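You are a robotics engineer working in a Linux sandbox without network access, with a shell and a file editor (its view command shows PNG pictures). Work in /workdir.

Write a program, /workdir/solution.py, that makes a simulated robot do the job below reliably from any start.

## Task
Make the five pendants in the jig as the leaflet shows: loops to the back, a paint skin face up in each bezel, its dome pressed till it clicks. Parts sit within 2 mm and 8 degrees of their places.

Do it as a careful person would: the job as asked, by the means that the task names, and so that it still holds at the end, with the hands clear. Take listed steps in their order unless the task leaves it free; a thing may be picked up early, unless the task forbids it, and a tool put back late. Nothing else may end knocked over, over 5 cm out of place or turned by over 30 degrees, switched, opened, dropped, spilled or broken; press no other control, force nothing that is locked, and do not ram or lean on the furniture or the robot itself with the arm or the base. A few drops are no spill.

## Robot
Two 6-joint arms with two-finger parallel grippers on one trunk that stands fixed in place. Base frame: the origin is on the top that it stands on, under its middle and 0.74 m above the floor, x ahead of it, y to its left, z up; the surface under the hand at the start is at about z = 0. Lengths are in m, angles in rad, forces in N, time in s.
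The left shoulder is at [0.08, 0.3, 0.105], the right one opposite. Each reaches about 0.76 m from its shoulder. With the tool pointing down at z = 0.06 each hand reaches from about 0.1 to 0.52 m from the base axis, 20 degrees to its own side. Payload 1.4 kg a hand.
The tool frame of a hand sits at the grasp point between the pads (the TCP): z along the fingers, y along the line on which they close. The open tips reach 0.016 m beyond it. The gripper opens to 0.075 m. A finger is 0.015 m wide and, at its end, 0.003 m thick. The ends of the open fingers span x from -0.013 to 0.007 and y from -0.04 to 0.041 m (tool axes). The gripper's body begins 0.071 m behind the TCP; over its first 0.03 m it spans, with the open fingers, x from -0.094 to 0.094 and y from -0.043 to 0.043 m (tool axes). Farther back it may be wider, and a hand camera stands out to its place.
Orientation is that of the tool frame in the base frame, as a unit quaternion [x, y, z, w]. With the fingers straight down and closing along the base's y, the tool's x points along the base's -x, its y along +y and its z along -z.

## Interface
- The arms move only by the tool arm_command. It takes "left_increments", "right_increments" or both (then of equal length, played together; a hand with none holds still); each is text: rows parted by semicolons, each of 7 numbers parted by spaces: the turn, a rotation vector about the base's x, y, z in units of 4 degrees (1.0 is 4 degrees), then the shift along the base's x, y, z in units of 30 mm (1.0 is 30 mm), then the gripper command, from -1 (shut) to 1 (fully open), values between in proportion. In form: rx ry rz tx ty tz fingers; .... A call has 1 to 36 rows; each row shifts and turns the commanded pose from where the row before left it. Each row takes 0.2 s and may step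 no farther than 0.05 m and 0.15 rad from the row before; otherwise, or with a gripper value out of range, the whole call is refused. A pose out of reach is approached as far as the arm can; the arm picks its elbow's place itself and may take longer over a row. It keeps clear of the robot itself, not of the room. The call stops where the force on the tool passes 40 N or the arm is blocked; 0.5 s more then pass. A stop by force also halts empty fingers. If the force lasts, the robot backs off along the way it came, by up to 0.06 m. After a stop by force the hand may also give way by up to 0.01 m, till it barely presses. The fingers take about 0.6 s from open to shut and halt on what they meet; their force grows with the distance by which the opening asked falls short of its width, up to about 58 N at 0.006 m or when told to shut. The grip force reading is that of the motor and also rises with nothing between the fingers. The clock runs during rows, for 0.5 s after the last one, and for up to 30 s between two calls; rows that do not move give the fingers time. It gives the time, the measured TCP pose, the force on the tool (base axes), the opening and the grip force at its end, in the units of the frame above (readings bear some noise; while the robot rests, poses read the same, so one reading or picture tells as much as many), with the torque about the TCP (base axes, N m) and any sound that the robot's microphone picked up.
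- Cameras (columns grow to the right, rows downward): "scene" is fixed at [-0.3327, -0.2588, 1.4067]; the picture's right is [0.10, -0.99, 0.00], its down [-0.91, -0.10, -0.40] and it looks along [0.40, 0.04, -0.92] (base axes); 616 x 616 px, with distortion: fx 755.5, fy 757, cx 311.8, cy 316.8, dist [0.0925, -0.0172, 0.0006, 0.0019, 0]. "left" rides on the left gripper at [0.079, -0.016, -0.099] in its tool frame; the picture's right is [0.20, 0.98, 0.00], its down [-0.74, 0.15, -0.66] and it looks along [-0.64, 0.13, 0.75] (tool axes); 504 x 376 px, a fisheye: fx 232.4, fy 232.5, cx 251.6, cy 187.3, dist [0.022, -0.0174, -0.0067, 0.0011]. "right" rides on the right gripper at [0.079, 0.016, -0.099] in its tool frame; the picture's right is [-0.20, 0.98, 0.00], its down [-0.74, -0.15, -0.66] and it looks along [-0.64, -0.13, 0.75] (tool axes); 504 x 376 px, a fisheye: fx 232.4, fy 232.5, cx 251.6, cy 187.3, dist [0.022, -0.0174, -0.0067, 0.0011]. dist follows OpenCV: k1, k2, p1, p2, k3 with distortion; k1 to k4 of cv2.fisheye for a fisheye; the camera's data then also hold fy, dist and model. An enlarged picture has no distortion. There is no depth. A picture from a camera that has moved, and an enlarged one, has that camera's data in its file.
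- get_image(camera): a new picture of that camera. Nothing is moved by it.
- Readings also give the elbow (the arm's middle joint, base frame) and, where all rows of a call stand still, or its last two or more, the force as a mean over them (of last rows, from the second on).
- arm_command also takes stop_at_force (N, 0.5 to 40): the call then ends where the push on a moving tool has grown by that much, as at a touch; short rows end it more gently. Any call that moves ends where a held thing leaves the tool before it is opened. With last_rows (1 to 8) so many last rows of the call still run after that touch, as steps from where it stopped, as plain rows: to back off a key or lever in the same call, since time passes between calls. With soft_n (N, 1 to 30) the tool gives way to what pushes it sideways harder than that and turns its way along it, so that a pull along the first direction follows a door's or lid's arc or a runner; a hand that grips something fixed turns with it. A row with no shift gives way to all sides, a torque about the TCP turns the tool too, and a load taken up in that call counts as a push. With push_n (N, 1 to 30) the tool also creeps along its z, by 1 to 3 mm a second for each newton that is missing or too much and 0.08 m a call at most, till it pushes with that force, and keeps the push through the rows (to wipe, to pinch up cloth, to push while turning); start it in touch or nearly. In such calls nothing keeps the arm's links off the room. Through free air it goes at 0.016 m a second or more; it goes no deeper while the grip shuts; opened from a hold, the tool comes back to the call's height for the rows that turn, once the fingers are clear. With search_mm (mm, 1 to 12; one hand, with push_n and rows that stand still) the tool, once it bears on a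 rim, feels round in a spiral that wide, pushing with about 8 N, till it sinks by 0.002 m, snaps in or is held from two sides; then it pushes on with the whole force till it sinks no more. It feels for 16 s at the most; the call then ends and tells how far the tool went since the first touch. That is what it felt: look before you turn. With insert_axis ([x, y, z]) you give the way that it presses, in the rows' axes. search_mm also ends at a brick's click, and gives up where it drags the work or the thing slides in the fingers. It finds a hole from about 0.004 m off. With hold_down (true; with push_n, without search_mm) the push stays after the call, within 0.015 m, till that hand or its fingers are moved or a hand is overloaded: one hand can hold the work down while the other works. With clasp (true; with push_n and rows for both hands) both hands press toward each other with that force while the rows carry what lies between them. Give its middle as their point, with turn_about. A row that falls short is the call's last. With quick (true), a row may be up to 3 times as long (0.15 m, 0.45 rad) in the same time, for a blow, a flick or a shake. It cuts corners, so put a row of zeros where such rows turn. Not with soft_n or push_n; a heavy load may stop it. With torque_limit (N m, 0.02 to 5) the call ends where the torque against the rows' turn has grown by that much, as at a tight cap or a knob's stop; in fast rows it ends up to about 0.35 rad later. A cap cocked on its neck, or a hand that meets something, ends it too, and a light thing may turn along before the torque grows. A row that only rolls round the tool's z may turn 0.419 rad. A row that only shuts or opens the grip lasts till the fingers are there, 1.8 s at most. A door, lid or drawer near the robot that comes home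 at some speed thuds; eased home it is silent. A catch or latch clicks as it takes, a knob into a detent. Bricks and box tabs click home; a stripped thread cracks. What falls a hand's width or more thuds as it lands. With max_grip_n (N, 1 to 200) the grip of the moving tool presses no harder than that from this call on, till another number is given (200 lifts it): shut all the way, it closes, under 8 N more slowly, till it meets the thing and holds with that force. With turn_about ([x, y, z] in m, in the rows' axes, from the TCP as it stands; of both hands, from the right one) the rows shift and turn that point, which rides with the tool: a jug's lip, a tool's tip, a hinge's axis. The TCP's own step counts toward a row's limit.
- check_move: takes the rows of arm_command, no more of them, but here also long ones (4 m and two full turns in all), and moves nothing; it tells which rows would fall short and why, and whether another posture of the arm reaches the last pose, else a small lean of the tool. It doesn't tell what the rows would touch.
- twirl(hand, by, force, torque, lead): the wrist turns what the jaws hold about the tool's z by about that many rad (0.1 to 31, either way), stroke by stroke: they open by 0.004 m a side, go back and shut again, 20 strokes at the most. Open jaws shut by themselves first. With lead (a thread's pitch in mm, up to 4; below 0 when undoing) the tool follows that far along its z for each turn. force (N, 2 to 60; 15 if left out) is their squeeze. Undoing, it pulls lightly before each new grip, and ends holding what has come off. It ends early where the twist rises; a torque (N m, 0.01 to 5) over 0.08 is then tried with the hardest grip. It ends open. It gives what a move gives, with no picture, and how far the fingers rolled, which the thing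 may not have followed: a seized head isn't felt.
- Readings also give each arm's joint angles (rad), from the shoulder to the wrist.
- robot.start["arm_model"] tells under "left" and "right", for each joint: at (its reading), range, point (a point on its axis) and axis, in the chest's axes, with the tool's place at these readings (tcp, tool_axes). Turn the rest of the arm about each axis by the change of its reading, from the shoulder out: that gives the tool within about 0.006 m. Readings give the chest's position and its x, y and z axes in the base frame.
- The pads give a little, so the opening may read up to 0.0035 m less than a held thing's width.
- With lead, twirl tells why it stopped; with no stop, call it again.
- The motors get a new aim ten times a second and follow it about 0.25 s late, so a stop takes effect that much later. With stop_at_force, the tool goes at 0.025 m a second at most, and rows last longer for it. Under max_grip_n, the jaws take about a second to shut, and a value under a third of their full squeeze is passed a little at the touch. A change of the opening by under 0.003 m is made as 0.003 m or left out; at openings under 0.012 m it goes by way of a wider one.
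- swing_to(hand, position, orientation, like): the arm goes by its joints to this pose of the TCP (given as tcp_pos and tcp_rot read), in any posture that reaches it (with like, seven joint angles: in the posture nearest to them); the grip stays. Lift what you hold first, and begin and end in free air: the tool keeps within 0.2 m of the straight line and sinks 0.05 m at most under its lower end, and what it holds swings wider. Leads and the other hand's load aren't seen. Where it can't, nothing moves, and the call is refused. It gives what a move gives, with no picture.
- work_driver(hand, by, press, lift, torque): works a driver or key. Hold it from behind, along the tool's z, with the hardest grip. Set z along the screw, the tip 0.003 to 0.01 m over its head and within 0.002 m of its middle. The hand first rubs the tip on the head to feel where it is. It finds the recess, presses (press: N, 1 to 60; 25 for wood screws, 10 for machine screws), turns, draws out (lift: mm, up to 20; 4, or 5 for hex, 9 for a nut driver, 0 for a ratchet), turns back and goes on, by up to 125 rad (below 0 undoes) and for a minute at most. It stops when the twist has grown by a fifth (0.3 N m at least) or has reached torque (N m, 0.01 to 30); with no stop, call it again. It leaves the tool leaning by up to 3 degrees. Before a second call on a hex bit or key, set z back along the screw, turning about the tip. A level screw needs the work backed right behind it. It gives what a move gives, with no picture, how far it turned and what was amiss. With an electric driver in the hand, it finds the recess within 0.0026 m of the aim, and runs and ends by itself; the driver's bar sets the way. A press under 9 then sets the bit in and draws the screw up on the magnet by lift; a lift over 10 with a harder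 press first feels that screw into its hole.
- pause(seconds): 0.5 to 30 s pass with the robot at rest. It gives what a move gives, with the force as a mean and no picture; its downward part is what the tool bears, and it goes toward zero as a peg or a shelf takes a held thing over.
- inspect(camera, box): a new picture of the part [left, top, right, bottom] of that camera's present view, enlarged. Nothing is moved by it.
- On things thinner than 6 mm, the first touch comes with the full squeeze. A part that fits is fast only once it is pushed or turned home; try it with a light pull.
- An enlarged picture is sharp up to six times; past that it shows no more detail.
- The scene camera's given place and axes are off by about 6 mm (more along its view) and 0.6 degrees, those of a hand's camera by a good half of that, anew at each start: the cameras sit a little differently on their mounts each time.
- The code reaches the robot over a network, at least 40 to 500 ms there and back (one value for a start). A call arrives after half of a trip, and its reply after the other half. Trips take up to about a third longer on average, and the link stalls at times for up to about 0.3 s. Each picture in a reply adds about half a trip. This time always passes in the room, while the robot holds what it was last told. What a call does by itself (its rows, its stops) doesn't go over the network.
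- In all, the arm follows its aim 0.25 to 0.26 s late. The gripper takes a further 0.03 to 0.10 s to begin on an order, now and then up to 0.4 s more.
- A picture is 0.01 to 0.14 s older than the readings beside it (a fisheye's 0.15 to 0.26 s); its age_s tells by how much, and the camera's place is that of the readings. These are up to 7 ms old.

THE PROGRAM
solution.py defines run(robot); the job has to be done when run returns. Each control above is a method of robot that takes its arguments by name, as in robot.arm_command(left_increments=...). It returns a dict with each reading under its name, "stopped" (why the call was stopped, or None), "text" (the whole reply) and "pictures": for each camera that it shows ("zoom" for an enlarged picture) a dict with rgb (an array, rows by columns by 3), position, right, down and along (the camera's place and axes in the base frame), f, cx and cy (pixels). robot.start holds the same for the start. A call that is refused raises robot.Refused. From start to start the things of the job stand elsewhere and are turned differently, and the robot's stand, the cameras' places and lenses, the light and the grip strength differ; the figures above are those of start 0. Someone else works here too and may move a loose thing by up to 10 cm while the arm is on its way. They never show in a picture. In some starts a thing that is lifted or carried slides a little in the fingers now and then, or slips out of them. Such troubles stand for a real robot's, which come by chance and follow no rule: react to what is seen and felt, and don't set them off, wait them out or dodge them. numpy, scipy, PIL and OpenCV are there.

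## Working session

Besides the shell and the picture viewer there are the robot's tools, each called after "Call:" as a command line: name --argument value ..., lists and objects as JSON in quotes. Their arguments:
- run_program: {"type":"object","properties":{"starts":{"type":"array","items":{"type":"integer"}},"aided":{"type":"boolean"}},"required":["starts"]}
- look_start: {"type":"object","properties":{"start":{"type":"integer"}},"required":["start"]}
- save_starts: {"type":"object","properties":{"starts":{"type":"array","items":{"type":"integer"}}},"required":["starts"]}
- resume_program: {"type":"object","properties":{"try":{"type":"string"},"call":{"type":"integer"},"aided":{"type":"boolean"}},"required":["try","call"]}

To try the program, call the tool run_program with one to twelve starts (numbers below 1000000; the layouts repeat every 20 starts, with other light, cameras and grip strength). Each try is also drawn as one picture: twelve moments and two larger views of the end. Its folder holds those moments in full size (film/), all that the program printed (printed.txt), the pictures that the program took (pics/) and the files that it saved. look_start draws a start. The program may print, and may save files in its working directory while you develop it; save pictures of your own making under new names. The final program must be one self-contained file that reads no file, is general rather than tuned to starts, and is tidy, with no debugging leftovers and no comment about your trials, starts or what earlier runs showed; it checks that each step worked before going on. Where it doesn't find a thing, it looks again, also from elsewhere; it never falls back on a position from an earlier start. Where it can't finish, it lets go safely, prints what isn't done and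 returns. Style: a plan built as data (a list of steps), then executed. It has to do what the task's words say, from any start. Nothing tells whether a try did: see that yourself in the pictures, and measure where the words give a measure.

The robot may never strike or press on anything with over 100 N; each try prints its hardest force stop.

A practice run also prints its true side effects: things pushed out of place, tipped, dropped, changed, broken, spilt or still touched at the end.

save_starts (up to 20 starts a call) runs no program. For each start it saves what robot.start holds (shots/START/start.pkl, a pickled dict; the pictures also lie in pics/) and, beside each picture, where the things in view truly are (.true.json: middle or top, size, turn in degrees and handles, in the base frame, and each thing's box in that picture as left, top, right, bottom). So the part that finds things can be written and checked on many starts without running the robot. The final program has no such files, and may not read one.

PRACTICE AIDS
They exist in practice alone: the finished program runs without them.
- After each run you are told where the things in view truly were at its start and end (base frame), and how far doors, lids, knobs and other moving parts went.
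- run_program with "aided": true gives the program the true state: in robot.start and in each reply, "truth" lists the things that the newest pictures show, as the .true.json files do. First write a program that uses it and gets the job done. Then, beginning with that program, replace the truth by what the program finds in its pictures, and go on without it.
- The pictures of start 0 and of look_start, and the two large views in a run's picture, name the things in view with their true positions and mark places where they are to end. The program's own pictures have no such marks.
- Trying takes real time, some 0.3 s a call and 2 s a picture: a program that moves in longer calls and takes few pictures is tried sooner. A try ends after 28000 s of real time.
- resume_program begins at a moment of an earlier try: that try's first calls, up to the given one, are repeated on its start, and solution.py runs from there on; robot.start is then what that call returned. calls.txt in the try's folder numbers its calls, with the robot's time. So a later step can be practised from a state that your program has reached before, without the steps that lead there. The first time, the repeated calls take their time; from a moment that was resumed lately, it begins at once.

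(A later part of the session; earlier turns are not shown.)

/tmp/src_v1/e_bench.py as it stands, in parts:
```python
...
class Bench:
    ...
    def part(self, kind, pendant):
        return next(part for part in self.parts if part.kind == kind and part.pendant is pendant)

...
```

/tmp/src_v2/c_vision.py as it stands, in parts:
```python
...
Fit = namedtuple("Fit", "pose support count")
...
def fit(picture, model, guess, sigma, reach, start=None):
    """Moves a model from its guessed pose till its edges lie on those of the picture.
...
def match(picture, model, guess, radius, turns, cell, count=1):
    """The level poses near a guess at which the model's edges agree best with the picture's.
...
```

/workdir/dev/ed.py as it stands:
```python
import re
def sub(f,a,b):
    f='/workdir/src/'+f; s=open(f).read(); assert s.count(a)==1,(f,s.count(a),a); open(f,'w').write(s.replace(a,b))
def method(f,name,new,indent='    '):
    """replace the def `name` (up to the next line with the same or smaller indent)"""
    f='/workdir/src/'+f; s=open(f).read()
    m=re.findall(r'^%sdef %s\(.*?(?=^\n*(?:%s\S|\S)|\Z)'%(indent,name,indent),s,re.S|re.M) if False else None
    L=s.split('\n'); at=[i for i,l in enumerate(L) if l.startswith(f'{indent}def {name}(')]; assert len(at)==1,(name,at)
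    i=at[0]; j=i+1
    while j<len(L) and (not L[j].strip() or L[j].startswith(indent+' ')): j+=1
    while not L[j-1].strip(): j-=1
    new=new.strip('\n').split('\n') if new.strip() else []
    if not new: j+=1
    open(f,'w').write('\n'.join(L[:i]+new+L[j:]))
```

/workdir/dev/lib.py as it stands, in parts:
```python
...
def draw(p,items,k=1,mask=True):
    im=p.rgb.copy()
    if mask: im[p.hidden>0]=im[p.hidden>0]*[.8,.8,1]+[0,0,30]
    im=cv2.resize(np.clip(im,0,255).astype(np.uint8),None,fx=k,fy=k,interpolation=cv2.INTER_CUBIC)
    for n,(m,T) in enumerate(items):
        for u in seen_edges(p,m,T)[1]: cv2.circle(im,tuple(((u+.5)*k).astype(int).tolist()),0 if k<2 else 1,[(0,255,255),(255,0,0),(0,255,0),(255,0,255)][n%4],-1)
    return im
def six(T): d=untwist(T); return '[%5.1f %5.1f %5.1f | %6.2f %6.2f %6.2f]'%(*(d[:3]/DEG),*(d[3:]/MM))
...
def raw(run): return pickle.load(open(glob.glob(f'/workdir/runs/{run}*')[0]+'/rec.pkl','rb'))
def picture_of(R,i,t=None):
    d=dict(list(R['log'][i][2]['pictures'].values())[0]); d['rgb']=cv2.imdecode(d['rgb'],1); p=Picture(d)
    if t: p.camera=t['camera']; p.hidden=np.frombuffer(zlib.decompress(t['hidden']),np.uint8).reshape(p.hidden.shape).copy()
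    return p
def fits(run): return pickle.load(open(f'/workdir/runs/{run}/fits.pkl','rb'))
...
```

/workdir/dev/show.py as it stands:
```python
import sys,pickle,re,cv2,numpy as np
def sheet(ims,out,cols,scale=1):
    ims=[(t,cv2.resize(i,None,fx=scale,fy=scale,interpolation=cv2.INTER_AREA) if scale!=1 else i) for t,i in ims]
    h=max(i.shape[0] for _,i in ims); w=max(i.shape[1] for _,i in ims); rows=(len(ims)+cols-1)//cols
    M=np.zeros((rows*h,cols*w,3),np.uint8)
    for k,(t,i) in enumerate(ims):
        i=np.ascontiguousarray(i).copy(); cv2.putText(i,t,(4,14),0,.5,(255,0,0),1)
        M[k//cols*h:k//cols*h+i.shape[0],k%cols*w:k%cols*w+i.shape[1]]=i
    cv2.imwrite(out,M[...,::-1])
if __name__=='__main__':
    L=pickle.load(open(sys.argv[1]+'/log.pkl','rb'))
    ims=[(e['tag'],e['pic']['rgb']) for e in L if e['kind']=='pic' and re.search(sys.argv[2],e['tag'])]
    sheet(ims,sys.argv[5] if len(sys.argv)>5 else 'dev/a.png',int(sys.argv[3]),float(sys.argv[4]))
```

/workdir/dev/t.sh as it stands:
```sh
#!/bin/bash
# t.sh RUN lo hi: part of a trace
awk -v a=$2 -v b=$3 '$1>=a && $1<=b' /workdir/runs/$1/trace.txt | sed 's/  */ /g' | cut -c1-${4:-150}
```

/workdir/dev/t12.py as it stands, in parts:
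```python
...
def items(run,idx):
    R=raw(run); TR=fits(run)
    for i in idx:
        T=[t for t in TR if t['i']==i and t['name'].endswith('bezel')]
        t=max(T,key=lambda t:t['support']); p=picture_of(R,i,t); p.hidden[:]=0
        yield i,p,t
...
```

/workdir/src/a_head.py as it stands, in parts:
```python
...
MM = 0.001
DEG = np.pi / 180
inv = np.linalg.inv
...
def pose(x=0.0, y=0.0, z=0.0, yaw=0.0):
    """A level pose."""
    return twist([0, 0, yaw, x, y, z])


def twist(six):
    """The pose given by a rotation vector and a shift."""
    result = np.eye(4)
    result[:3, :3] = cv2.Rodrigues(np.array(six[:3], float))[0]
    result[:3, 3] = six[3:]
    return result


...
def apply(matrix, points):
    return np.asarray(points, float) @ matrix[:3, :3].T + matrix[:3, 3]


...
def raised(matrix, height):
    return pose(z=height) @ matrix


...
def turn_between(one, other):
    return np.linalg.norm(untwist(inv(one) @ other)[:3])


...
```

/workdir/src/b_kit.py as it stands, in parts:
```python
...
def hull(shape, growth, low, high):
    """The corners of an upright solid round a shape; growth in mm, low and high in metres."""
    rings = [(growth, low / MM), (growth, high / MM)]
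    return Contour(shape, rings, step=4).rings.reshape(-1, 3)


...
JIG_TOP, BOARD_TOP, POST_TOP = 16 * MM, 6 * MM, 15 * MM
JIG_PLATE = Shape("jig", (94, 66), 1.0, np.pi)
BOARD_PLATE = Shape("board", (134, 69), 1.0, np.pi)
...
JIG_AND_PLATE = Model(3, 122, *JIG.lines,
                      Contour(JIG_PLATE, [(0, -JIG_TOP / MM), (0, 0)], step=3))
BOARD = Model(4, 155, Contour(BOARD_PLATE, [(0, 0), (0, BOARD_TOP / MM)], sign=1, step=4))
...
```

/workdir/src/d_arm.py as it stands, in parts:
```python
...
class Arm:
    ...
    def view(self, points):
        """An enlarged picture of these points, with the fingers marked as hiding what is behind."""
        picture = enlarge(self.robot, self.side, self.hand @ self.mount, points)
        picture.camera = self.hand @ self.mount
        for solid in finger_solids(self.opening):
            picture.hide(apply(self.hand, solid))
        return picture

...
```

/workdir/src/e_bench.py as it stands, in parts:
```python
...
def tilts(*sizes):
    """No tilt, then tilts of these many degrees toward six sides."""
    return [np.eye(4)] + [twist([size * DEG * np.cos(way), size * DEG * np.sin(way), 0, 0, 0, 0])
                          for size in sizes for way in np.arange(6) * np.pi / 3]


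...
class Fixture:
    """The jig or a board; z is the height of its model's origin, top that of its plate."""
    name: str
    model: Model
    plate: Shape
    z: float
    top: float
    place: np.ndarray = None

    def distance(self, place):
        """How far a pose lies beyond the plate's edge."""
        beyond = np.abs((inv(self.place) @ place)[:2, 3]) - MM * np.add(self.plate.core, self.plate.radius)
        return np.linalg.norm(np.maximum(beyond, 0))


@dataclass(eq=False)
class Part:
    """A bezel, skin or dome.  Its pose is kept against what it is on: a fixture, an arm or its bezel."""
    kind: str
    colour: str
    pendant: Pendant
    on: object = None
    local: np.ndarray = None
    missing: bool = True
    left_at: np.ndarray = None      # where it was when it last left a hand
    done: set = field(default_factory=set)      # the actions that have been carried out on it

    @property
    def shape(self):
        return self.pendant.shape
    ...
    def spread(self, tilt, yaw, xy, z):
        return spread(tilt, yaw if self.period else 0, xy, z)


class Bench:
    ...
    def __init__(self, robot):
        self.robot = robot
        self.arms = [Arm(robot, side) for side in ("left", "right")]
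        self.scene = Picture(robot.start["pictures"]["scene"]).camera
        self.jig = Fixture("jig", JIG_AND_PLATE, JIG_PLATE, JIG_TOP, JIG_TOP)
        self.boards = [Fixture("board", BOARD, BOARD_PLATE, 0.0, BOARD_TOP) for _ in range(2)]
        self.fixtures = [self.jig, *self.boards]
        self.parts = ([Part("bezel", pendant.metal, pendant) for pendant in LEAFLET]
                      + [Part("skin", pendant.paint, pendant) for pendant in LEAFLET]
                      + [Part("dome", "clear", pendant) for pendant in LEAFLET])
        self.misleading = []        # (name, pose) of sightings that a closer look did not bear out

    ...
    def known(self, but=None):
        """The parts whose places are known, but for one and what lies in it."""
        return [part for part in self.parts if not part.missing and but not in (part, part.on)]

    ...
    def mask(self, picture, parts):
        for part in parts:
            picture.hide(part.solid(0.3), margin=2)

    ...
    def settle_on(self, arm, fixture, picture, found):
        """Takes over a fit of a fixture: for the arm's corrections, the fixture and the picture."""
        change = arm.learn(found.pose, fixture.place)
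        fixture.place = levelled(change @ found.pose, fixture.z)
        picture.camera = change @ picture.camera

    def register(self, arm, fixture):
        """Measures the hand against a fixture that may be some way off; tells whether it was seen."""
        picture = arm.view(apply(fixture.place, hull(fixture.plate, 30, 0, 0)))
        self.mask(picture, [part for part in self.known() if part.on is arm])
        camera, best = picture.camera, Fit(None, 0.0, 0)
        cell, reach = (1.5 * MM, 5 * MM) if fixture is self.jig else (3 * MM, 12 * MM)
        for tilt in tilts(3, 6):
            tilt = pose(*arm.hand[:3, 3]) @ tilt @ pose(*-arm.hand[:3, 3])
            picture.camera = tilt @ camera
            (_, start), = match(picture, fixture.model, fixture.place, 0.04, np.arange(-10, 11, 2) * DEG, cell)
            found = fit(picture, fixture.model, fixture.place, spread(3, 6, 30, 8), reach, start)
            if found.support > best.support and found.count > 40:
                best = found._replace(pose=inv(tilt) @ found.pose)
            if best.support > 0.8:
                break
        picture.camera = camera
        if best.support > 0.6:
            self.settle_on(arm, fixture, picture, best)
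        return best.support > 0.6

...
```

Call:
run_program --starts '[17,16,19,1]'

```text
start 17: the program ran to its end; ended at 1068 s after 818 calls; force stops 0; side effects: none; picture: runs/023_start17/film.png
truly, at the start (base frame, m): round bezel middle [0.26, 0.088, 0.02], turned -81.0 degrees; round paint skin middle [0.231, -0.274, 0.016], turned -101.0 degrees; oval bezel middle [0.259, 0.297, 0.02], turned -95.0 degrees; oval paint skin middle [0.329, 0.228, 0.016], turned -94.0 degrees; round bezel middle [0.335, 0.089, 0.02], turned -85.0 degrees; round paint skin middle [0.329, 0.298, 0.016], turned -89.0 degrees; square bezel middle [0.26, 0.158, 0.02], turned -82.0 degrees; square paint skin middle [0.229, -0.344, 0.016], turned -86.0 degrees; square bezel middle [0.259, 0.227, 0.02], turned -101.0 degrees; square paint skin middle [0.33, 0.158, 0.016], turned -79.0 degrees; oval glass dome middle [0.228, -0.414, 0.021], turned -95.0 degrees; round glass dome middle [0.152, -0.482, 0.021], turned -91.0 degrees; square glass dome middle [0.157, -0.272, 0.021], turned -87.0 degrees; leaflet middle [0.517, -0.176, 0.133], turned -95.0 degrees; bezel board middle [0.292, 0.193, 0.008], turned -89.0 degrees; dome board middle [0.191, -0.378, 0.008], turned -91.0 degrees
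truly, at the end (base frame, m): round bezel middle [0.234, -0.016, 0.021], turned -90.0 degrees; round paint skin middle [0.23, -0.016, 0.019], turned -105.0 degrees; oval bezel middle [0.234, -0.08, 0.021], turned -90.0 degrees; oval paint skin middle [0.23, -0.08, 0.019], turned -91.0 degrees; round bezel middle [0.235, -0.144, 0.021], turned -89.0 degrees; round paint skin middle [0.23, -0.145, 0.019], turned -46.0 degrees; square bezel middle [0.297, -0.046, 0.021], turned -89.0 degrees; square paint skin middle [0.292, -0.046, 0.019], turned -89.0 degrees; square bezel middle [0.345, -0.216, 0.005], turned -75.0 degrees; square paint skin middle [0.33, 0.158, 0.016], turned -79.0 degrees; round glass dome middle [0.23, -0.016, 0.027], turned -73.0 degrees; oval glass dome middle [0.23, -0.08, 0.027], turned -89.0 degrees; round glass dome middle [0.231, -0.144, 0.027], turned -95.0 degrees; square glass dome middle [0.293, -0.046, 0.027], turned -90.0 degrees; square glass dome middle [0.154, -0.412, 0.021], turned -83.0 degrees; bezel board middle [0.292, 0.193, 0.008], turned -89.0 degrees
To seat the gold square bezel: the right hand cannot make out the jig.
To seat the gold square bezel: the right hand cannot make out the jig.
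To seat the gold square bezel: the right hand cannot make out the jig.
To seat the gold square bezel: the right hand cannot make out the jig.
To seat the gold square bezel: the right hand cannot make out the jig.
To seat the gold square bezel: the right hand cannot make out the jig.
To seat the gold square bezel: the right hand cannot make out the jig.
To seat the gold square bezel: the right hand cannot make out the jig.
Not done: seat the gold square bezel.
Not done: seat the purple square skin.
Not done: seat the clear square dome.
Not done: press the clear square dome.
Not done: check the gold square bezel.

start 16: the program ran to its end; ended at 904 s after 503 calls; force stops 0; side effects: none; picture: runs/023_start16/film.png
truly, at the start (base frame, m): round bezel middle [0.188, -0.093, 0.02], turned -69.0 degrees; round paint skin middle [0.285, -0.478, 0.016], turned -124.0 degrees; oval bezel middle [0.143, 0.111, 0.02], turned -83.0 degrees; oval paint skin middle [0.226, 0.059, 0.016], turned -82.0 degrees; round bezel middle [0.261, -0.077, 0.02], turned -73.0 degrees; round paint skin middle [0.211, 0.127, 0.016], turned -77.0 degrees; square bezel middle [0.173, -0.024, 0.02], turned -70.0 degrees; square paint skin middle [0.256, -0.542, 0.016], turned -109.0 degrees; square bezel middle [0.158, 0.043, 0.02], turned -89.0 degrees; square paint skin middle [0.241, -0.01, 0.016], turned -67.0 degrees; round glass dome middle [0.189, -0.511, 0.021], turned -122.0 degrees; oval glass dome middle [0.228, -0.605, 0.021], turned -118.0 degrees; round glass dome middle [0.131, -0.639, 0.021], turned -114.0 degrees; square glass dome middle [0.218, -0.447, 0.021], turned -110.0 degrees; square glass dome middle [0.16, -0.575, 0.021], turned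 -106.0 degrees; dome board middle [0.208, -0.558, 0.008], turned -114.0 degrees
truly, at the end (base frame, m): round bezel middle [0.235, -0.216, 0.021], turned -90.0 degrees; round paint skin middle [0.231, -0.217, 0.019], turned -126.0 degrees; oval bezel middle [0.235, -0.28, 0.021], turned -94.0 degrees; oval paint skin middle [0.23, -0.28, 0.019], turned -95.0 degrees; round bezel middle [0.235, -0.344, 0.021], turned -91.0 degrees; round paint skin middle [0.23, -0.344, 0.019], turned -61.0 degrees; square bezel middle [0.297, -0.246, 0.021], turned -91.0 degrees; square paint skin middle [0.292, -0.246, 0.019], turned -91.0 degrees; square bezel middle [0.297, -0.314, 0.021], turned -91.0 degrees; square paint skin middle [0.293, -0.314, 0.019], turned -91.0 degrees; round glass dome middle [0.231, -0.344, 0.027], turned -123.0 degrees; oval glass dome middle [0.231, -0.28, 0.027], turned -92.0 degrees; round glass dome middle [0.231, -0.216, 0.027], turned -116.0 degrees; square glass dome middle [0.292, -0.246, 0.027], turned -91.0 degrees; square glass dome middle [0.292, -0.314, 0.027], turned -91.0 degrees; leaflet middle [0.469, -0.242, 0.133], turned -98.0 degrees

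start 19: the program ran to its end; ended at 838 s after 457 calls; force stops 0; side effects: none; picture: runs/023_start19/film.png
truly, at the start (base frame, m): round bezel middle [0.131, -0.055, 0.02], turned -101.0 degrees; round paint skin middle [0.292, -0.483, 0.016], turned -115.0 degrees; oval bezel middle [0.2, 0.142, 0.02], turned -115.0 degrees; oval paint skin middle [0.243, 0.053, 0.016], turned -114.0 degrees; round bezel middle [0.2, -0.08, 0.02], turned -105.0 degrees; round paint skin middle [0.266, 0.119, 0.016], turned -109.0 degrees; square bezel middle [0.154, 0.011, 0.02], turned -102.0 degrees; square paint skin middle [0.274, -0.55, 0.016], turned -100.0 degrees; square bezel middle [0.176, 0.075, 0.02], turned -121.0 degrees; square paint skin middle [0.22, -0.013, 0.016], turned -99.0 degrees; round glass dome middle [0.202, -0.531, 0.021], turned -113.0 degrees; oval glass dome middle [0.255, -0.618, 0.021], turned -109.0 degrees; round glass dome middle [0.166, -0.666, 0.021], turned -105.0 degrees; square glass dome middle [0.22, -0.464, 0.021], turned -101.0 degrees; square glass dome middle [0.184, -0.599, 0.021], turned -97.0 degrees; leaflet middle [0.516, -0.254, 0.133], turned -99.0 degrees
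truly, at the end (base frame, m): round bezel middle [0.234, -0.216, 0.021], turned -90.0 degrees; round paint skin middle [0.231, -0.216, 0.019], turned -117.0 degrees; oval bezel middle [0.235, -0.28, 0.021], turned -89.0 degrees; oval paint skin middle [0.231, -0.28, 0.019], turned -90.0 degrees; round bezel middle [0.234, -0.344, 0.021], turned -90.0 degrees; round paint skin middle [0.23, -0.344, 0.019], turned -67.0 degrees; square bezel middle [0.297, -0.246, 0.021], turned -90.0 degrees; square paint skin middle [0.292, -0.246, 0.019], turned -91.0 degrees; square bezel middle [0.297, -0.314, 0.021], turned -90.0 degrees; square paint skin middle [0.293, -0.314, 0.019], turned -91.0 degrees; round glass dome middle [0.23, -0.344, 0.027], turned -114.0 degrees; oval glass dome middle [0.231, -0.28, 0.027], turned -88.0 degrees; round glass dome middle [0.23, -0.216, 0.027], turned -106.0 degrees; square glass dome middle [0.293, -0.246, 0.027], turned -90.0 degrees; square glass dome middle [0.293, -0.314, 0.027], turned -91.0 degrees; leaflet middle [0.516, -0.254, 0.133], turned -99.0 degrees

start 1: the program ran to its end; ended at 921 s after 465 calls; force stops 0; side effects: none; picture: runs/023_start1/film.png
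truly, at the start (base frame, m): round bezel middle [0.193, -0.127, 0.02], turned -61.0 degrees; round paint skin middle [0.242, -0.449, 0.016], turned -124.0 degrees; oval bezel middle [0.118, 0.068, 0.02], turned -75.0 degrees; oval paint skin middle [0.208, 0.028, 0.016], turned -74.0 degrees; round bezel middle [0.262, -0.101, 0.02], turned -65.0 degrees; round paint skin middle [0.183, 0.094, 0.016], turned -69.0 degrees; square bezel middle [0.168, -0.062, 0.02], turned -62.0 degrees; square paint skin middle [0.214, -0.513, 0.016], turned -109.0 degrees; square bezel middle [0.143, 0.002, 0.02], turned -81.0 degrees; square paint skin middle [0.234, -0.037, 0.016], turned -59.0 degrees; round glass dome middle [0.146, -0.483, 0.021], turned -122.0 degrees; oval glass dome middle [0.185, -0.577, 0.021], turned -118.0 degrees; round glass dome middle [0.089, -0.611, 0.021], turned -114.0 degrees; square glass dome middle [0.174, -0.419, 0.021], turned -110.0 degrees; square glass dome middle [0.118, -0.547, 0.021], turned -106.0 degrees; leaflet middle [0.502, -0.167, 0.133], turned -90.0 degrees
truly, at the end (base frame, m): round bezel middle [0.234, -0.216, 0.021], turned -90.0 degrees; round paint skin middle [0.23, -0.216, 0.019], turned -123.0 degrees; oval bezel middle [0.235, -0.28, 0.021], turned -90.0 degrees; oval paint skin middle [0.23, -0.28, 0.019], turned -91.0 degrees; round bezel middle [0.235, -0.344, 0.021], turned -90.0 degrees; round paint skin middle [0.23, -0.344, 0.019], turned -53.0 degrees; square bezel middle [0.297, -0.246, 0.021], turned -90.0 degrees; square paint skin middle [0.292, -0.247, 0.019], turned -90.0 degrees; square bezel middle [0.297, -0.314, 0.021], turned -90.0 degrees; square paint skin middle [0.292, -0.314,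 0.019], turned -89.0 degrees; round glass dome middle [0.23, -0.344, 0.027], turned -107.0 degrees; oval glass dome middle [0.23, -0.28, 0.027], turned -92.0 degrees; round glass dome middle [0.23, -0.216, 0.027], turned -114.0 degrees; square glass dome middle [0.293, -0.246, 0.027], turned 180.0 degrees; square glass dome middle [0.293, -0.314, 0.027], turned -90.0 degrees; leaflet middle [0.502, -0.167, 0.133], turned -90.0 degrees
```

```bash
cd /workdir; python3 dev/digest.py 023 -q | cut -c1-150 | head -70; grep -n "gold square bezel" runs/023_start17/trace.txt | head -20
```

```text
##### 023_start1 lowers 118 relays 0
##### 023_start16 lowers 124 relays 0
   302 within [ -0.2 -0.1 -0.1 | 0.60 0.20 -3.37] False (5 misses) pick blue round skin 
##### 023_start17 lowers 142 relays 4
   133 locate sq-bezel True 0.71/239 x54 [ -5.9 -0.1 0.3 | -6.89 -3.14 7.52] sight tilt 6 z 22.5
   152 PRINT To seat the gold square bezel: the right hand cannot make out the jig.
   156 PRINT To seat the gold square bezel: the right hand cannot make out the jig.
   160 PRINT To seat the gold square bezel: the right hand cannot make out the jig.
   161 == set_aside gold square bezel
   168 locate sq-bezel True 0.87/247 x6 [ -5.0 3.0 0.4 | -0.61 -1.07 15.80] sight tilt 6 z 15.8
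   183 PRINT To seat the gold square bezel: the right hand cannot make out the jig.
   187 PRINT To seat the gold square bezel: the right hand cannot make out the jig.
   191 PRINT To seat the gold square bezel: the right hand cannot make out the jig.
   192 == set_aside gold square bezel
   199 locate sq-bezel True 0.85/247 x6 [ -5.0 3.1 -0.5 | -0.18 -0.72 15.54] sight tilt 6 z 15.5
   214 PRINT To seat the gold square bezel: the right hand cannot make out the jig.
   218 PRINT To seat the gold square bezel: the right hand cannot make out the jig.
   222 PRINT To seat the gold square bezel: the right hand cannot make out the jig.
   223 == set_aside gold square bezel
   262 locate ro-skin True 0.98/103 x7 [ -2.2 0.6 0.1 | -1.24 -10.43 14.88] sight tilt 2 z 29.9
   385 choose clear square dome right turn 0 lean 24 spare 7.0 tips 4.0 cost 2.4 spin 180 POST
   446 choose clear square dome right turn 315 lean 16 spare 7.0 tips 4.0 cost 4.0 spin 0 POST
   657 choose clear round dome right turn 300 lean 24 spare 7.0 tips 4.0 cost 2.4 spin 30 POST
   817 PRINT Not done: seat the gold square bezel.
   817 PRINT Not done: seat the purple square skin.
   817 PRINT Not done: seat the clear square dome.
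   817 PRINT Not done: press the clear square dome.
   817 PRINT Not done: check the gold square bezel.
##### 023_start19 lowers 122 relays 0
5:8    noticed gold square bezel [257. 223.  15.] -102 notice_parts
135:104 choose gold square bezel left turn 0 lean 0 spare 7.0 tips 4.5 cost 0.0 spin 0 POST
136:104 == approach gold square bezel
140:108 == pick gold square bezel 
149:115 == put gold square bezel
162:129 choose gold square bezel right turn 0 lean -12 spare 7.0 tips 4.5 cost 1.2 spin 0 seat
163:129 == approach gold square bezel
167:134 == pick gold square bezel 
185:148 == put gold square bezel
201:152 PRINT To seat the gold square bezel: the right hand cannot make out the jig.
202:153 == put gold square bezel
218:156 PRINT To seat the gold square bezel: the right hand cannot make out the jig.
219:157 == put gold square bezel
235:160 PRINT To seat the gold square bezel: the right hand cannot make out the jig.
236:161 == set_aside gold square bezel
240:166 choose gold square bezel right turn 0 lean 0 spare 7.0 tips 4.5 cost 0.0 spin 0 seat
241:166 == approach gold square bezel
244:168 == pick gold square bezel 
259:179 == put gold square bezel
275:183 PRINT To seat the gold square bezel: the right hand cannot make out the jig.
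```

```bash
cd /workdir; dev/t.sh 023_start17 124 168 | cut -c1-130 | awk '!/register/ || n++%3==0'; dev/t.sh 023_start17 255 264 | cut -c1-130; cd dev;  OMP_NUM_THREADS=1 python3 v.py 023_start17 132,133,152,261,262 5 0.55
```

```text
124 fit sq-bezel 0.93/205 [ -0.0 0.0 -0.0 | 0.00 -0.00 -0.00] follow
125 fit BOARD 0.95/121 [ 0.0 -0.0 -0.1 | -0.02 -0.14 -0.15] register
125 within [ -0.1 -0.2 -0.1 | -0.21 0.18 -0.16] True
126 play {'max_grip_n': 15} w 49.3 F [0.4, -0.4, 0.4] z 20.8 
129 choose gold square bezel right turn 0 lean -12 spare 7.0 tips 4.5 cost 1.2 spin 0 seat
129 == approach gold square bezel
131 lower r [256.1 94.4 46. ] [ -0.6 0.6 -0.5 | -2.66 -1.85 2.97] lag [-2 0 11 -6 13 -9]
133 locate sq-bezel True 0.71/239 x54 [ -5.9 -0.1 0.3 | -6.89 -3.14 7.52] sight tilt 6 z 22.5
134 == pick gold square bezel 
136 lower r [269.2 72.7 37.4] [ 0.7 0.3 0.2 | -0.20 0.44 3.75] lag [-5 12 6 -4 5 -8]
137 locate sq-bezel True 0.89/247 x3 [ 0.7 0.0 -0.1 | -1.60 -4.96 8.02] sight tilt 5 z 31.0
137 within [ -0.0 0.3 0.3 | 1.39 3.62 -5.18] False
138 lower r [265.1 74.3 45.9] [ -0.2 0.1 -0.0 | -0.29 0.51 0.22] lag [-4 11 8 -4 7 -7]
139 locate sq-bezel True 0.89/247 x1 [ -0.1 -0.1 0.1 | 0.22 -0.09 -0.10] sight tilt 5 z 30.9
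139 within [ -0.1 0.2 -0.1 | -0.50 0.61 0.31] True
140 lower r [265. 74.1 35.4] [ 0.0 -0.0 -0.0 | -0.04 -0.30 -0.85] lag [-5 11 6 -3 6 -8]
141 locate sq-bezel True 0.83/247 x1 [ 0.6 0.3 0.3 | 0.18 1.95 -0.71] sight tilt 5 z 30.0
141 within [ -0.5 -0.4 -0.3 | -0.26 -2.02 0.27] False
142 lower r [266.8 73.9 34.5] [ -0.1 0.0 0.1 | 0.26 -0.19 1.25] lag [-4 12 7 -5 8 -6]
143 locate sq-bezel True 0.82/247 x2 [ -0.1 0.1 -0.1 | 0.16 -0.12 -0.12] sight tilt 5 z 29.9
143 within [ -0.1 -0.0 0.2 | 0.10 -0.06 1.35] False
144 lower r [266.7 73.7 34.4] [ -0.2 -0.0 -0.0 | 0.01 0.56 0.86] lag [-3 11 11 -8 9 -6]
145 locate sq-bezel True 0.83/247 x1 [ -0.1 0.1 -0.0 | -0.26 -0.53 0.08] sight tilt 5 z 30.0
145 within [ -0.1 -0.1 -0.0 | 0.26 1.05 0.68] True
146 play {'max_grip_n': 15} w 37.6 F [-0.1, 0.2, 1.7] z 31.6 
148 locate sq-bezel True 0.87/197 x1 [ 0.2 -0.2 -0.0 | -0.01 0.79 0.10] pick tilt 5 z 51.5
148 == put gold square bezel
150 lower r [ 295.8 -104.5 42.5] [ -0.0 -0.3 -0.2 | 1.50 -1.22 -0.43] lag [ -4 12 6 -10 5 -10]
151 fit sq-bezel 0.79/197 [ -0.0 -0.0 0.0 | 0.02 -0.02 -0.02] follow
152 fit JIG_AND_PLATE 0.29/632 [ -1.2 1.0 -4.4 | 20.99 9.72 6.17] register
152 fit JIG_AND_PLATE 0.29/619 [ -0.3 0.4 3.7 | 22.27 11.35 3.88] register
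152 fit JIG_AND_PLATE 0.29/656 [ -2.5 0.7 2.2 | 23.75 4.95 -0.09] register
152 fit JIG_AND_PLATE 0.35/620 [ -2.4 -1.2 3.2 | 23.14 8.94 6.00] register
152 PRINT To seat the gold square bezel: the right hand cannot make out the jig.
153 == put gold square bezel
154 lower r [ 295.8 -104.5 42.5] [ -0.1 0.0 0.0 | -0.20 -0.08 -0.87] lag [ -4 11 6 -9 6 -10]
155 fit sq-bezel 0.78/197 [ -0.0 -0.0 0.0 | 0.01 -0.01 -0.01] follow
156 fit JIG_AND_PLATE 0.28/629 [ -2.2 -0.7 -3.3 | 22.60 11.04 5.43] register
156 fit JIG_AND_PLATE 0.25/627 [ -1.5 1.2 3.3 | 21.63 11.97 2.31] register
156 fit JIG_AND_PLATE 0.24/635 [ 0.2 1.2 1.0 | 21.28 11.11 4.61] register
156 fit JIG_AND_PLATE 0.25/628 [ -2.3 0.0 0.5 | 21.76 11.55 3.69] register
156 fit JIG_AND_PLATE 0.38/649 [ -0.7 1.1 -0.8 | 23.40 7.12 4.89] register
156 PRINT To seat the gold square bezel: the right hand cannot make out the jig.
157 == put gold square bezel
158 lower r [ 295.8 -104.5 42.5] [ -0.0 0.2 0.1 | -0.32 0.78 0.27] lag [-3 11 7 -9 7 -8]
159 fit sq-bezel 0.81/197 [ -0.0 -0.0 -0.0 | 0.01 -0.02 -0.02] follow
160 fit JIG_AND_PLATE 0.26/638 [ -1.7 0.5 -4.9 | 21.94 9.40 4.89] register
160 fit JIG_AND_PLATE 0.33/627 [ 1.2 2.2 4.3 | 21.92 8.56 7.05] register
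160 fit JIG_AND_PLATE 0.22/635 [ -0.4 -0.4 -1.8 | 19.20 12.59 2.99] register
160 fit JIG_AND_PLATE 0.56/632 [ 0.7 -1.8 -0.5 | 22.50 5.73 11.05] register
160 PRINT To seat the gold square bezel: the right hand cannot make out the jig.
161 == set_aside gold square bezel
163 lower r [ 340.2 -225. 15.4] [ 0.3 0.1 -0.0 | -0.10 0.76 4.39] lag [ -3 20 15 -20 8 -8]
164 lower r [ 340.2 -225. 6.4] [ -0.2 -0.1 0.2 | 0.10 -1.48 11.91] lag [ -3 30 27 -30 7 -7]
165 play {'max_grip_n': 15} w 49.5 F [0.8, -0.6, 12.8] z 19.5 
166 choose gold square bezel right turn 0 lean 0 spare 7.0 tips 4.5 cost 0.0 spin 0 seat
166 == approach gold square bezel
167 lower r [ 337.5 -225.9 46. ] [ -0.6 0.0 0.0 | -0.43 -1.32 -9.61] lag [ -4 21 17 -17 8 -7]
168 locate sq-bezel True 0.87/247 x6 [ -5.0 3.0 0.4 | -0.61 -1.07 15.80] sight tilt 6 z 15.8
168 == pick gold square bezel 
255 == is_seated left copper oval bezel 
256 fit JIG 0.95/122 [ 0.0 0.1 0.1 | -0.72 -0.02 0.69] view_nest
256 locate ov-bezel True 0.90/231 x1 [ -0.3 0.1 0.3 | 0.15 -0.25 -0.40] is_seated tilt 0 z 15.6
256 -> True [ 0.0 0.0 0.3 | 0.15 -0.25 0.00]
258 choose pink round skin right turn 0 lean 0 spare 7.0 tips 0.6 cost 0.0 spin 0 seat
258 == approach pink round skin
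260 lower r [ 245.7 -264.6 46. ] [ -1.1 -0.6 0.3 | 1.68 -2.71 -10.01] lag [-5 6 6 -6 4 -4]
261 fit BOARD 0.70/152 [ 7.9 1.7 2.9 | 17.52 -3.16 -5.88] register
261 fit BOARD 0.60/149 [ 5.8 3.0 1.6 | 14.93 -3.64 -9.93] register
261 fit BOARD 0.60/149 [ 4.1 1.0 1.5 | 16.58 -5.60 -5.07] register
261 fit BOARD 0.71/154 [ 5.9 0.6 3.2 | 18.69 -5.01 -0.82] register
261 fit BOARD 0.75/152 [ 0.9 -0.8 3.4 | 19.33 -0.50 3.53] register
261 fit BOARD 0.72/152 [ 2.1 0.8 3.4 | 18.34 1.42 -0.64] register
261 fit BOARD 0.74/153 [ 6.8 3.8 3.3 | 16.15 0.21 -9.94] register
261 fit BOARD 0.59/145 [ 1.2 5.7 1.5 | 13.01 -5.39 -9.53] register
261 fit BOARD 0.64/150 [ 3.5 2.8 1.6 | 15.07 -8.17 -6.76] register
261 fit BOARD 0.74/155 [ 2.2 -0.6 3.5 | 19.56 -5.40 3.83] register
261 fit BOARD 0.59/171 [ 2.3 0.9 6.7 | 19.16 7.55 -2.85] register
261 fit BOARD 0.71/154 [ 3.8 -0.6 3.5 | 18.95 6.27 -2.06] register
261 fit BOARD 0.76/151 [ 2.6 5.4 3.6 | 15.04 3.88 -10.47] register
262 locate ro-skin True 0.98/103 x7 [ -2.2 0.6 0.1 | -1.24 -10.43 14.88] sight tilt 2 z 29.9
263 == pick pink round skin 
264 lower r [ 228.4 -279.4 37.6] [ 0.3 0.2 -0.2 | -0.59 -0.25 0.12] lag [-4 9 4 -5 6 -5]
```

View /workdir/dev/a.png

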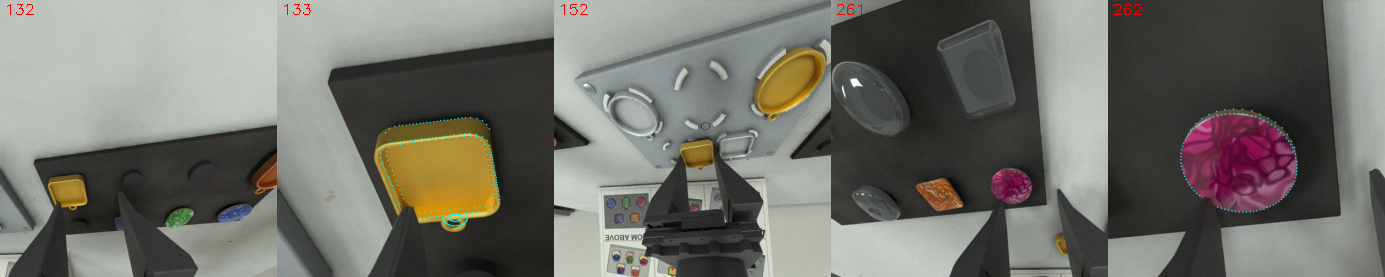

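```bash
cd /workdir; grep -n "^132 " runs/023_start17/trace.txt; cat dev/w.py; for r in runs/022_* runs/023_*; do grep -h "fit BOARD" $r/trace.txt | awk '{split($4,a,"/"); if($1!=l && l!="") print b; if($1!=l) b=0; if(a[1]>b) b=a[1]; l=$1} END{print b}'; done | sort -n | awk '{printf "%s ",$1}' | cut -c1-600; echo;  for r in runs/022_* runs/023_*; do grep -h "fit JIG_AND" $r/trace.txt | awk '{split($4,a,"/"); if($1!=l && l!="") print b; if($1!=l) b=0; if(a[1]>b) b=a[1]; l=$1} END{print b}'; done | sort -n | awk '{printf "%s ",$1}' | cut -c1-600
```

```text
165:132    fit BOARD 0.82/159 [  4.5   2.5  -3.7 |  29.74  25.32 -11.46] register
"""w.py RUN:i,j .. cols scale: chosen fits; green = agreeing points, red = not"""
from lib import *
ims=[]; args=[a for a in sys.argv[1:] if ':' in a]; rest=[a for a in sys.argv[1:] if ':' not in a]
for a in args:
    run,idx=a.split(':'); R=raw(run); TR=fits(run)
    for i in map(int,idx.split(',')):
        T=[t for t in TR if t['i']==i and t['name'][2]=='-']; p=picture_of(R,i); im=cv2.resize(p.rgb.astype(np.uint8),None,fx=2,fy=2,interpolation=cv2.INTER_CUBIC); best={}
        for t in T:
            if t['name'] not in best or t.get('chosen'): best[t['name']]=t
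        allp=[]
        for t in best.values():
            p=picture_of(R,i,t); pts,px,n,s=seen_edges(p,part_model(t['name'][3:],SH[t['name'][:2]]),t['pose'])
            if not len(px): continue
            fin=max(.5,.08*MM/p.pixel_size(t['pose'][:3,3])); o,st=edge_steps(p,px,n,s,2.5*fin+2); ok=((abs(o)<2.5*fin)&(st>np.maximum(.4*st[:,:1],p.faint))).any(1); allp.append(px)
            for u,k in zip(px,ok): cv2.circle(im,tuple(((u+.5)*2).astype(int).tolist()),1,(0,255,0) if k else (255,0,0),-1)
        if allp:
            a=np.vstack(allp)*2; c=(a.min(0)+a.max(0))/2; h=int(np.ptp(a,axis=0).max()*.65); im=cv2.getRectSubPix(im,(2*h,2*h),tuple(c.tolist()))
        ims.append((f'{run[-7:]} {i}',cv2.resize(im,(600,600),interpolation=cv2.INTER_AREA if im.shape[0]>600 else cv2.INTER_CUBIC)))
sheet(ims,'/workdir/dev/a.png',int(rest[0]),float(rest[1]))
0.76 0.80 0.81 0.82 0.82 0.84 0.85 0.86 0.86 0.88 0.89 0.89 0.90 0.91 0.91 0.91 0.93 0.93 0.93 0.93 0.94 0.94 0.94 0.94 0.95 0.95 0.95 0.95 0.95 0.95 0.95 0.95 0.95 0.95 0.95 0.96 0.96 0.96 0.96 0.96 0.97 0.97 0.97 0.97 0.97 0.97 0.97 0.97 0.97 0.97 0.98 0.98 0.98 0.98 0.98 0.98 0.98 0.98 0.98 0.98 0.99 0.99 0.99 0.99 0.99 0.99 0.99 0.99 0.99 0.99 0.99 0.99 1.00 1.00 1.00 1.00 1.00 1.00 1.00 1.00 1.00 1.00 1.00 1.00 1.00 1.00 1.00 1.00 1.00 1.00 1.00 1.00 1.00 1.00 1.00 1.00 1.00 1.00 1.00 1.00 1.00 1.00 1.00 1.00 1.00 1.00 1.00 1.00 1.00 1.00 1.00 1.00 1.00 1.00 1.00 1.00 1.00 1.00 1.00 1.00 

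0.30 0.30 0.30 0.31 0.31 0.33 0.55 0.56 0.56 0.77 0.78 0.79 0.80 0.80 0.81 0.81 0.82 0.82 0.82 0.83 0.83 0.83 0.83 0.83 0.84 0.84 0.84 0.84 0.84 0.84 0.84 0.84 0.84 0.84 0.84 0.84 0.84 0.84 0.84 0.84 0.84 0.84 0.84 0.85 0.85 0.85 0.85 0.85 0.85 0.85 0.85 0.85 0.85 0.85 0.85 0.85 0.85 0.85 0.85 0.85 0.85 0.85 0.85 0.85 0.85 0.85 0.85 0.86 0.86 0.86 0.86 0.86 0.86 0.86 0.86 0.86 0.86 0.86 0.86 0.86 0.86 0.86 0.86 0.86 0.86 0.86 0.86 0.86 0.86 0.86 0.86 0.86 0.86 0.86 0.86 0.86 0.86 0.86 0.86 0.87 0.87 0.87 0.87 0.87 0.87 0.87 0.87 0.87 0.87 0.87 0.87 0.87 0.87 0.87 0.87 0.87 0.87 0.87 0.87 0.87 
```

```bash
cd /workdir/dev; cat > t20.py <<'E'
from lib import *
ims=[]
for run,i in (('023_start17',132),('022_start17',136),('022_start17',602),('022_start17',611)):
    R=raw(run); TR=fits(run); T=[t for t in TR if t['i']==i and t['name']=='BOARD']
    if not T: print(run,i,'none'); continue
    t=T[0]; p=picture_of(R,i,t); ims.append((str(i),draw(p,[(BOARD,t['guess']),(BOARD,t['pose'])],1)))
    hand=t['camera']@inv(np.eye(4)); cam=p.camera; piv=apply(cam,[0,0,0.13])
    res=[]
    for tilt in tilts(3,6):
        tl=pose(*piv)@tilt@pose(*-piv); p.camera=tl@cam
        (_,start),=match(p,BOARD,t['guess'],0.04,np.arange(-10,11,2)*DEG,3*MM)
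        f=fit(p,BOARD,t['guess'],spread(3,6,30,8),12*MM,start); res.append((f.support,f.count,six(inv(t['guess'])@inv(tl)@f.pose)))
    print(run,i); [print('  %.2f %d %s'%r) for r in sorted(res)[::-1][:7]]
sheet(ims,'a.png',2,1)
E
OMP_NUM_THREADS=1 python3 t20.py
```

```text
023_start17 132
  0.94 143 [ -0.6   2.6  -3.6 |  22.53  15.82   1.09]
  0.94 143 [ -0.6   2.6  -3.6 |  22.52  15.80   1.11]
  0.94 143 [ -0.6   2.6  -3.6 |  22.52  15.80   1.11]
  0.94 143 [ -0.6   2.6  -3.6 |  22.51  15.79   1.12]
  0.94 142 [ -0.6   2.6  -3.6 |  22.50  15.78   1.13]
  0.82 159 [  4.5   2.5  -3.7 |  29.74  25.32 -11.46]
  0.76 148 [ -4.4   2.7  -3.5 |  63.12   4.98   9.18]
022_start17 136
  0.95 136 [ -0.7   2.8  -3.4 |  22.36  15.27   1.77]
  0.95 136 [ -0.7   2.8  -3.4 |  22.35  15.25   1.79]
  0.95 136 [ -0.6   2.8  -3.4 |  22.39  15.31   1.72]
  0.95 136 [ -0.6   2.8  -3.4 |  22.37  15.28   1.75]
  0.95 136 [ -0.6   2.8  -3.4 |  22.37  15.27   1.75]
  0.85 150 [  4.5   2.5  -3.6 |  30.00  25.42 -11.11]
  0.74 143 [ -2.9   2.7  -3.5 |  67.16   7.57   5.43]
022_start17 602
  0.84 148 [ -3.9   0.9   4.9 | -19.36   4.74   5.21]
  0.84 148 [ -3.8   0.8   4.9 | -19.39   4.72   5.19]
  0.84 149 [ -3.8   0.8   4.9 | -19.40   4.72   5.30]
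  0.84 149 [ -3.8   0.7   4.9 | -19.45   4.70   5.31]
  0.84 148 [ -3.8   0.8   4.9 | -19.44   4.70   5.27]
  0.84 148 [ -3.8   0.8   4.9 | -19.43   4.70   5.20]
  0.84 148 [ -3.8   0.8   4.9 | -19.42   4.71   5.22]
022_start17 611
  0.89 178 [  0.7   1.0  -1.2 |   4.95  -2.78  -7.52]
  0.89 178 [  0.7   1.0  -1.2 |   4.94  -2.78  -7.55]
  0.89 178 [  0.7   1.0  -1.2 |   4.94  -2.78  -7.54]
  0.89 178 [  0.7   0.9  -1.2 |   4.94  -2.78  -7.55]
  0.89 178 [  0.7   0.9  -1.2 |   4.94  -2.78  -7.54]
  0.89 178 [  0.7   0.9  -1.2 |   4.94  -2.78  -7.53]
  0.89 178 [  0.7   0.9  -1.2 |   4.93  -2.78  -7.57]
```

View /workdir/dev/a.png

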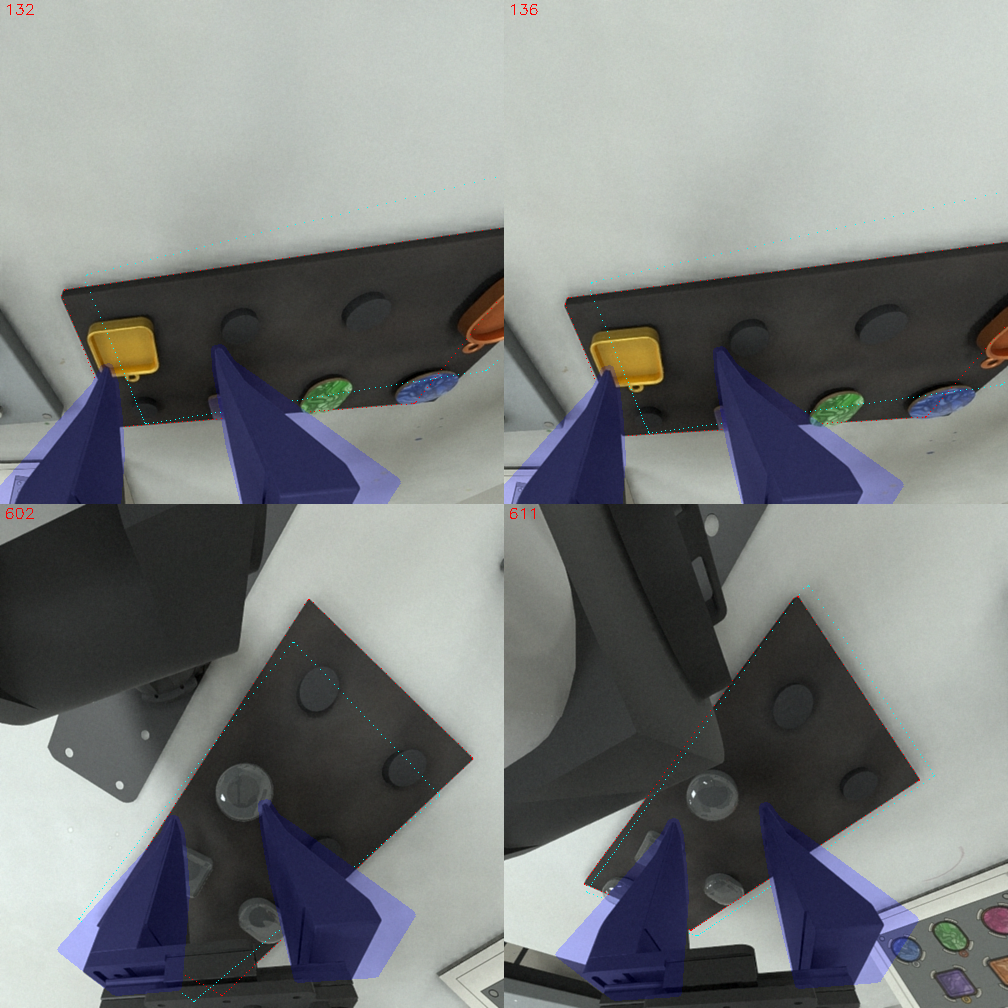

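```bash
cd /workdir/dev; cat > e.py <<'E'
from ed import *
method('e_bench.py','register','''
    def register(self, arm, fixture):
        """Measures the hand against a fixture that may be some way off; tells whether it was seen."""
        picture = arm.view(apply(fixture.place, hull(fixture.plate, 30, 0, 0)))
        self.mask(picture, [part for part in self.known() if part.on is arm])
        found = fixture.seek(picture, arm.hand[:3, 3])
        if found.support > 0.6:
            self.settle_on(arm, fixture, picture, found)
        return found.support > 0.6
''')
sub('e_bench.py','''    """The jig or a board; z is the height of its model's origin, top that of its plate."""
    name: str
    model: Model
    plate: Shape
    z: float
    top: float
''','''    """The jig or a board."""
    name: str
    model: Model
    plate: Shape
    z: float            # the height of its model's origin
    top: float          # the height of its plate
    detail: float       # the size of its finest features
    sure: float         # the share of its edges that no wrong fit reaches
''')
sub('e_bench.py','''        return np.linalg.norm(np.maximum(beyond, 0))
''','''        return np.linalg.norm(np.maximum(beyond, 0))

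    def seek(self, picture, pivot):
        """The best fit in the picture of a hand that may be higher than it reads, and tilted about a pivot."""
        camera, best = picture.camera, Fit(None, 0.0, 0)
        for height, tilt in product((0, 12 * MM, -12 * MM), tilts(3, 6)):
            error = pose(*pivot) @ raised(tilt, height) @ pose(*-pivot)
            picture.camera = error @ camera
            (_, start), = match(picture, self.model, self.place, 0.055, np.arange(-10, 11, 2) * DEG, self.detail)
            found = fit(picture, self.model, self.place, spread(3, 6, 30, 8), 3.6 * self.detail, start)
            if found.support > best.support + 0.02 and found.count > 40:
                best = found._replace(pose=inv(error) @ found.pose)
            if best.support > self.sure:
                break
        picture.camera = camera
        return best
''')
sub('e_bench.py','JIG_PLATE, JIG_TOP, JIG_TOP)','JIG_PLATE, JIG_TOP, JIG_TOP, 1.5 * MM, 0.78)')
sub('e_bench.py','BOARD_PLATE, 0.0, BOARD_TOP) for','BOARD_PLATE, 0.0, BOARD_TOP, 3 * MM, 0.92) for')
E
python3 e.py
cat > t21.py <<'E'
# register under perturbations
from lib import *
rng=np.random.default_rng(1); name=sys.argv[1]; n=0; bad=0; t0=time.time()
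F=Fixture("jig", JIG_AND_PLATE, JIG_PLATE, JIG_TOP, JIG_TOP, 1.5 * MM, 0.78) if name!='BOARD' else Fixture("board", BOARD, BOARD_PLATE, 0.0, BOARD_TOP, 3 * MM, 0.92)
for run in sys.argv[3:]:
    R=raw(run); TR=fits(run); G={}
    for t in TR:
        if t['name']==name and t['who'] in('register','seek'): G.setdefault(t['i'],[]).append(t)
    for i,T in list(G.items())[::int(sys.argv[2])]:
        t=T[0]; p=picture_of(R,i,t); F.place=t['guess']; piv=apply(p.camera,[0,0,.13]); ref=F.seek(p,piv)
        true=t['guess']@inv(ref.pose)@p.camera; piv=apply(true,[0,0,.13])
        e=twist([*(rng.normal(size=2)*3*DEG),rng.normal()*3*DEG,*(rng.normal(size=2)*15*MM),rng.uniform(-16,16)*MM])
        p.camera=pose(*piv)@e@pose(*-piv)@true; f=F.seek(p,piv); n+=1
        if f.pose is None: print(run,i,'none'); continue
        c=t['guess']@inv(f.pose)@p.camera; tip=apply(c,[0,0,.13])-apply(true,[0,0,.13])
        if abs(tip[2])>2*MM or turn_between(c,true)>1*DEG or ref.support<.78: bad+=1; print(run,i,'ref %.2f got %.2f'%(ref.support,f.support),six(e),(tip*1000).round(1),round(turn_between(c,true)/DEG,1))
print(name,n,bad,'%.1f s each'%((time.time()-t0)/n/2))
E
export OMP_NUM_THREADS=1; (python3 t21.py BOARD 1 023_start17 023_start16 022_start5 022_start10 023_start19 > /tmp/b.txt &  python3 t21.py JIG_AND_PLATE 3 023_start17 023_start16 022_start5 022_start10 > /tmp/j.txt; wait); cat /tmp/b.txt /tmp/j.txt
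```

```text
022_start10 151 ref 0.99 got 0.96 [  0.5   3.3   0.8 |   2.59  -5.69 -10.62] [ 9.1 -2.4 -8.8] 3.3
023_start19 276 ref 1.00 got 0.94 [  4.5   0.8   4.3 | -12.34  -7.14  -5.02] [-1.4 -4.5 -3.2] 1.3
BOARD 119 2 0.2 s each
JIG_AND_PLATE 30 0 0.4 s each
```

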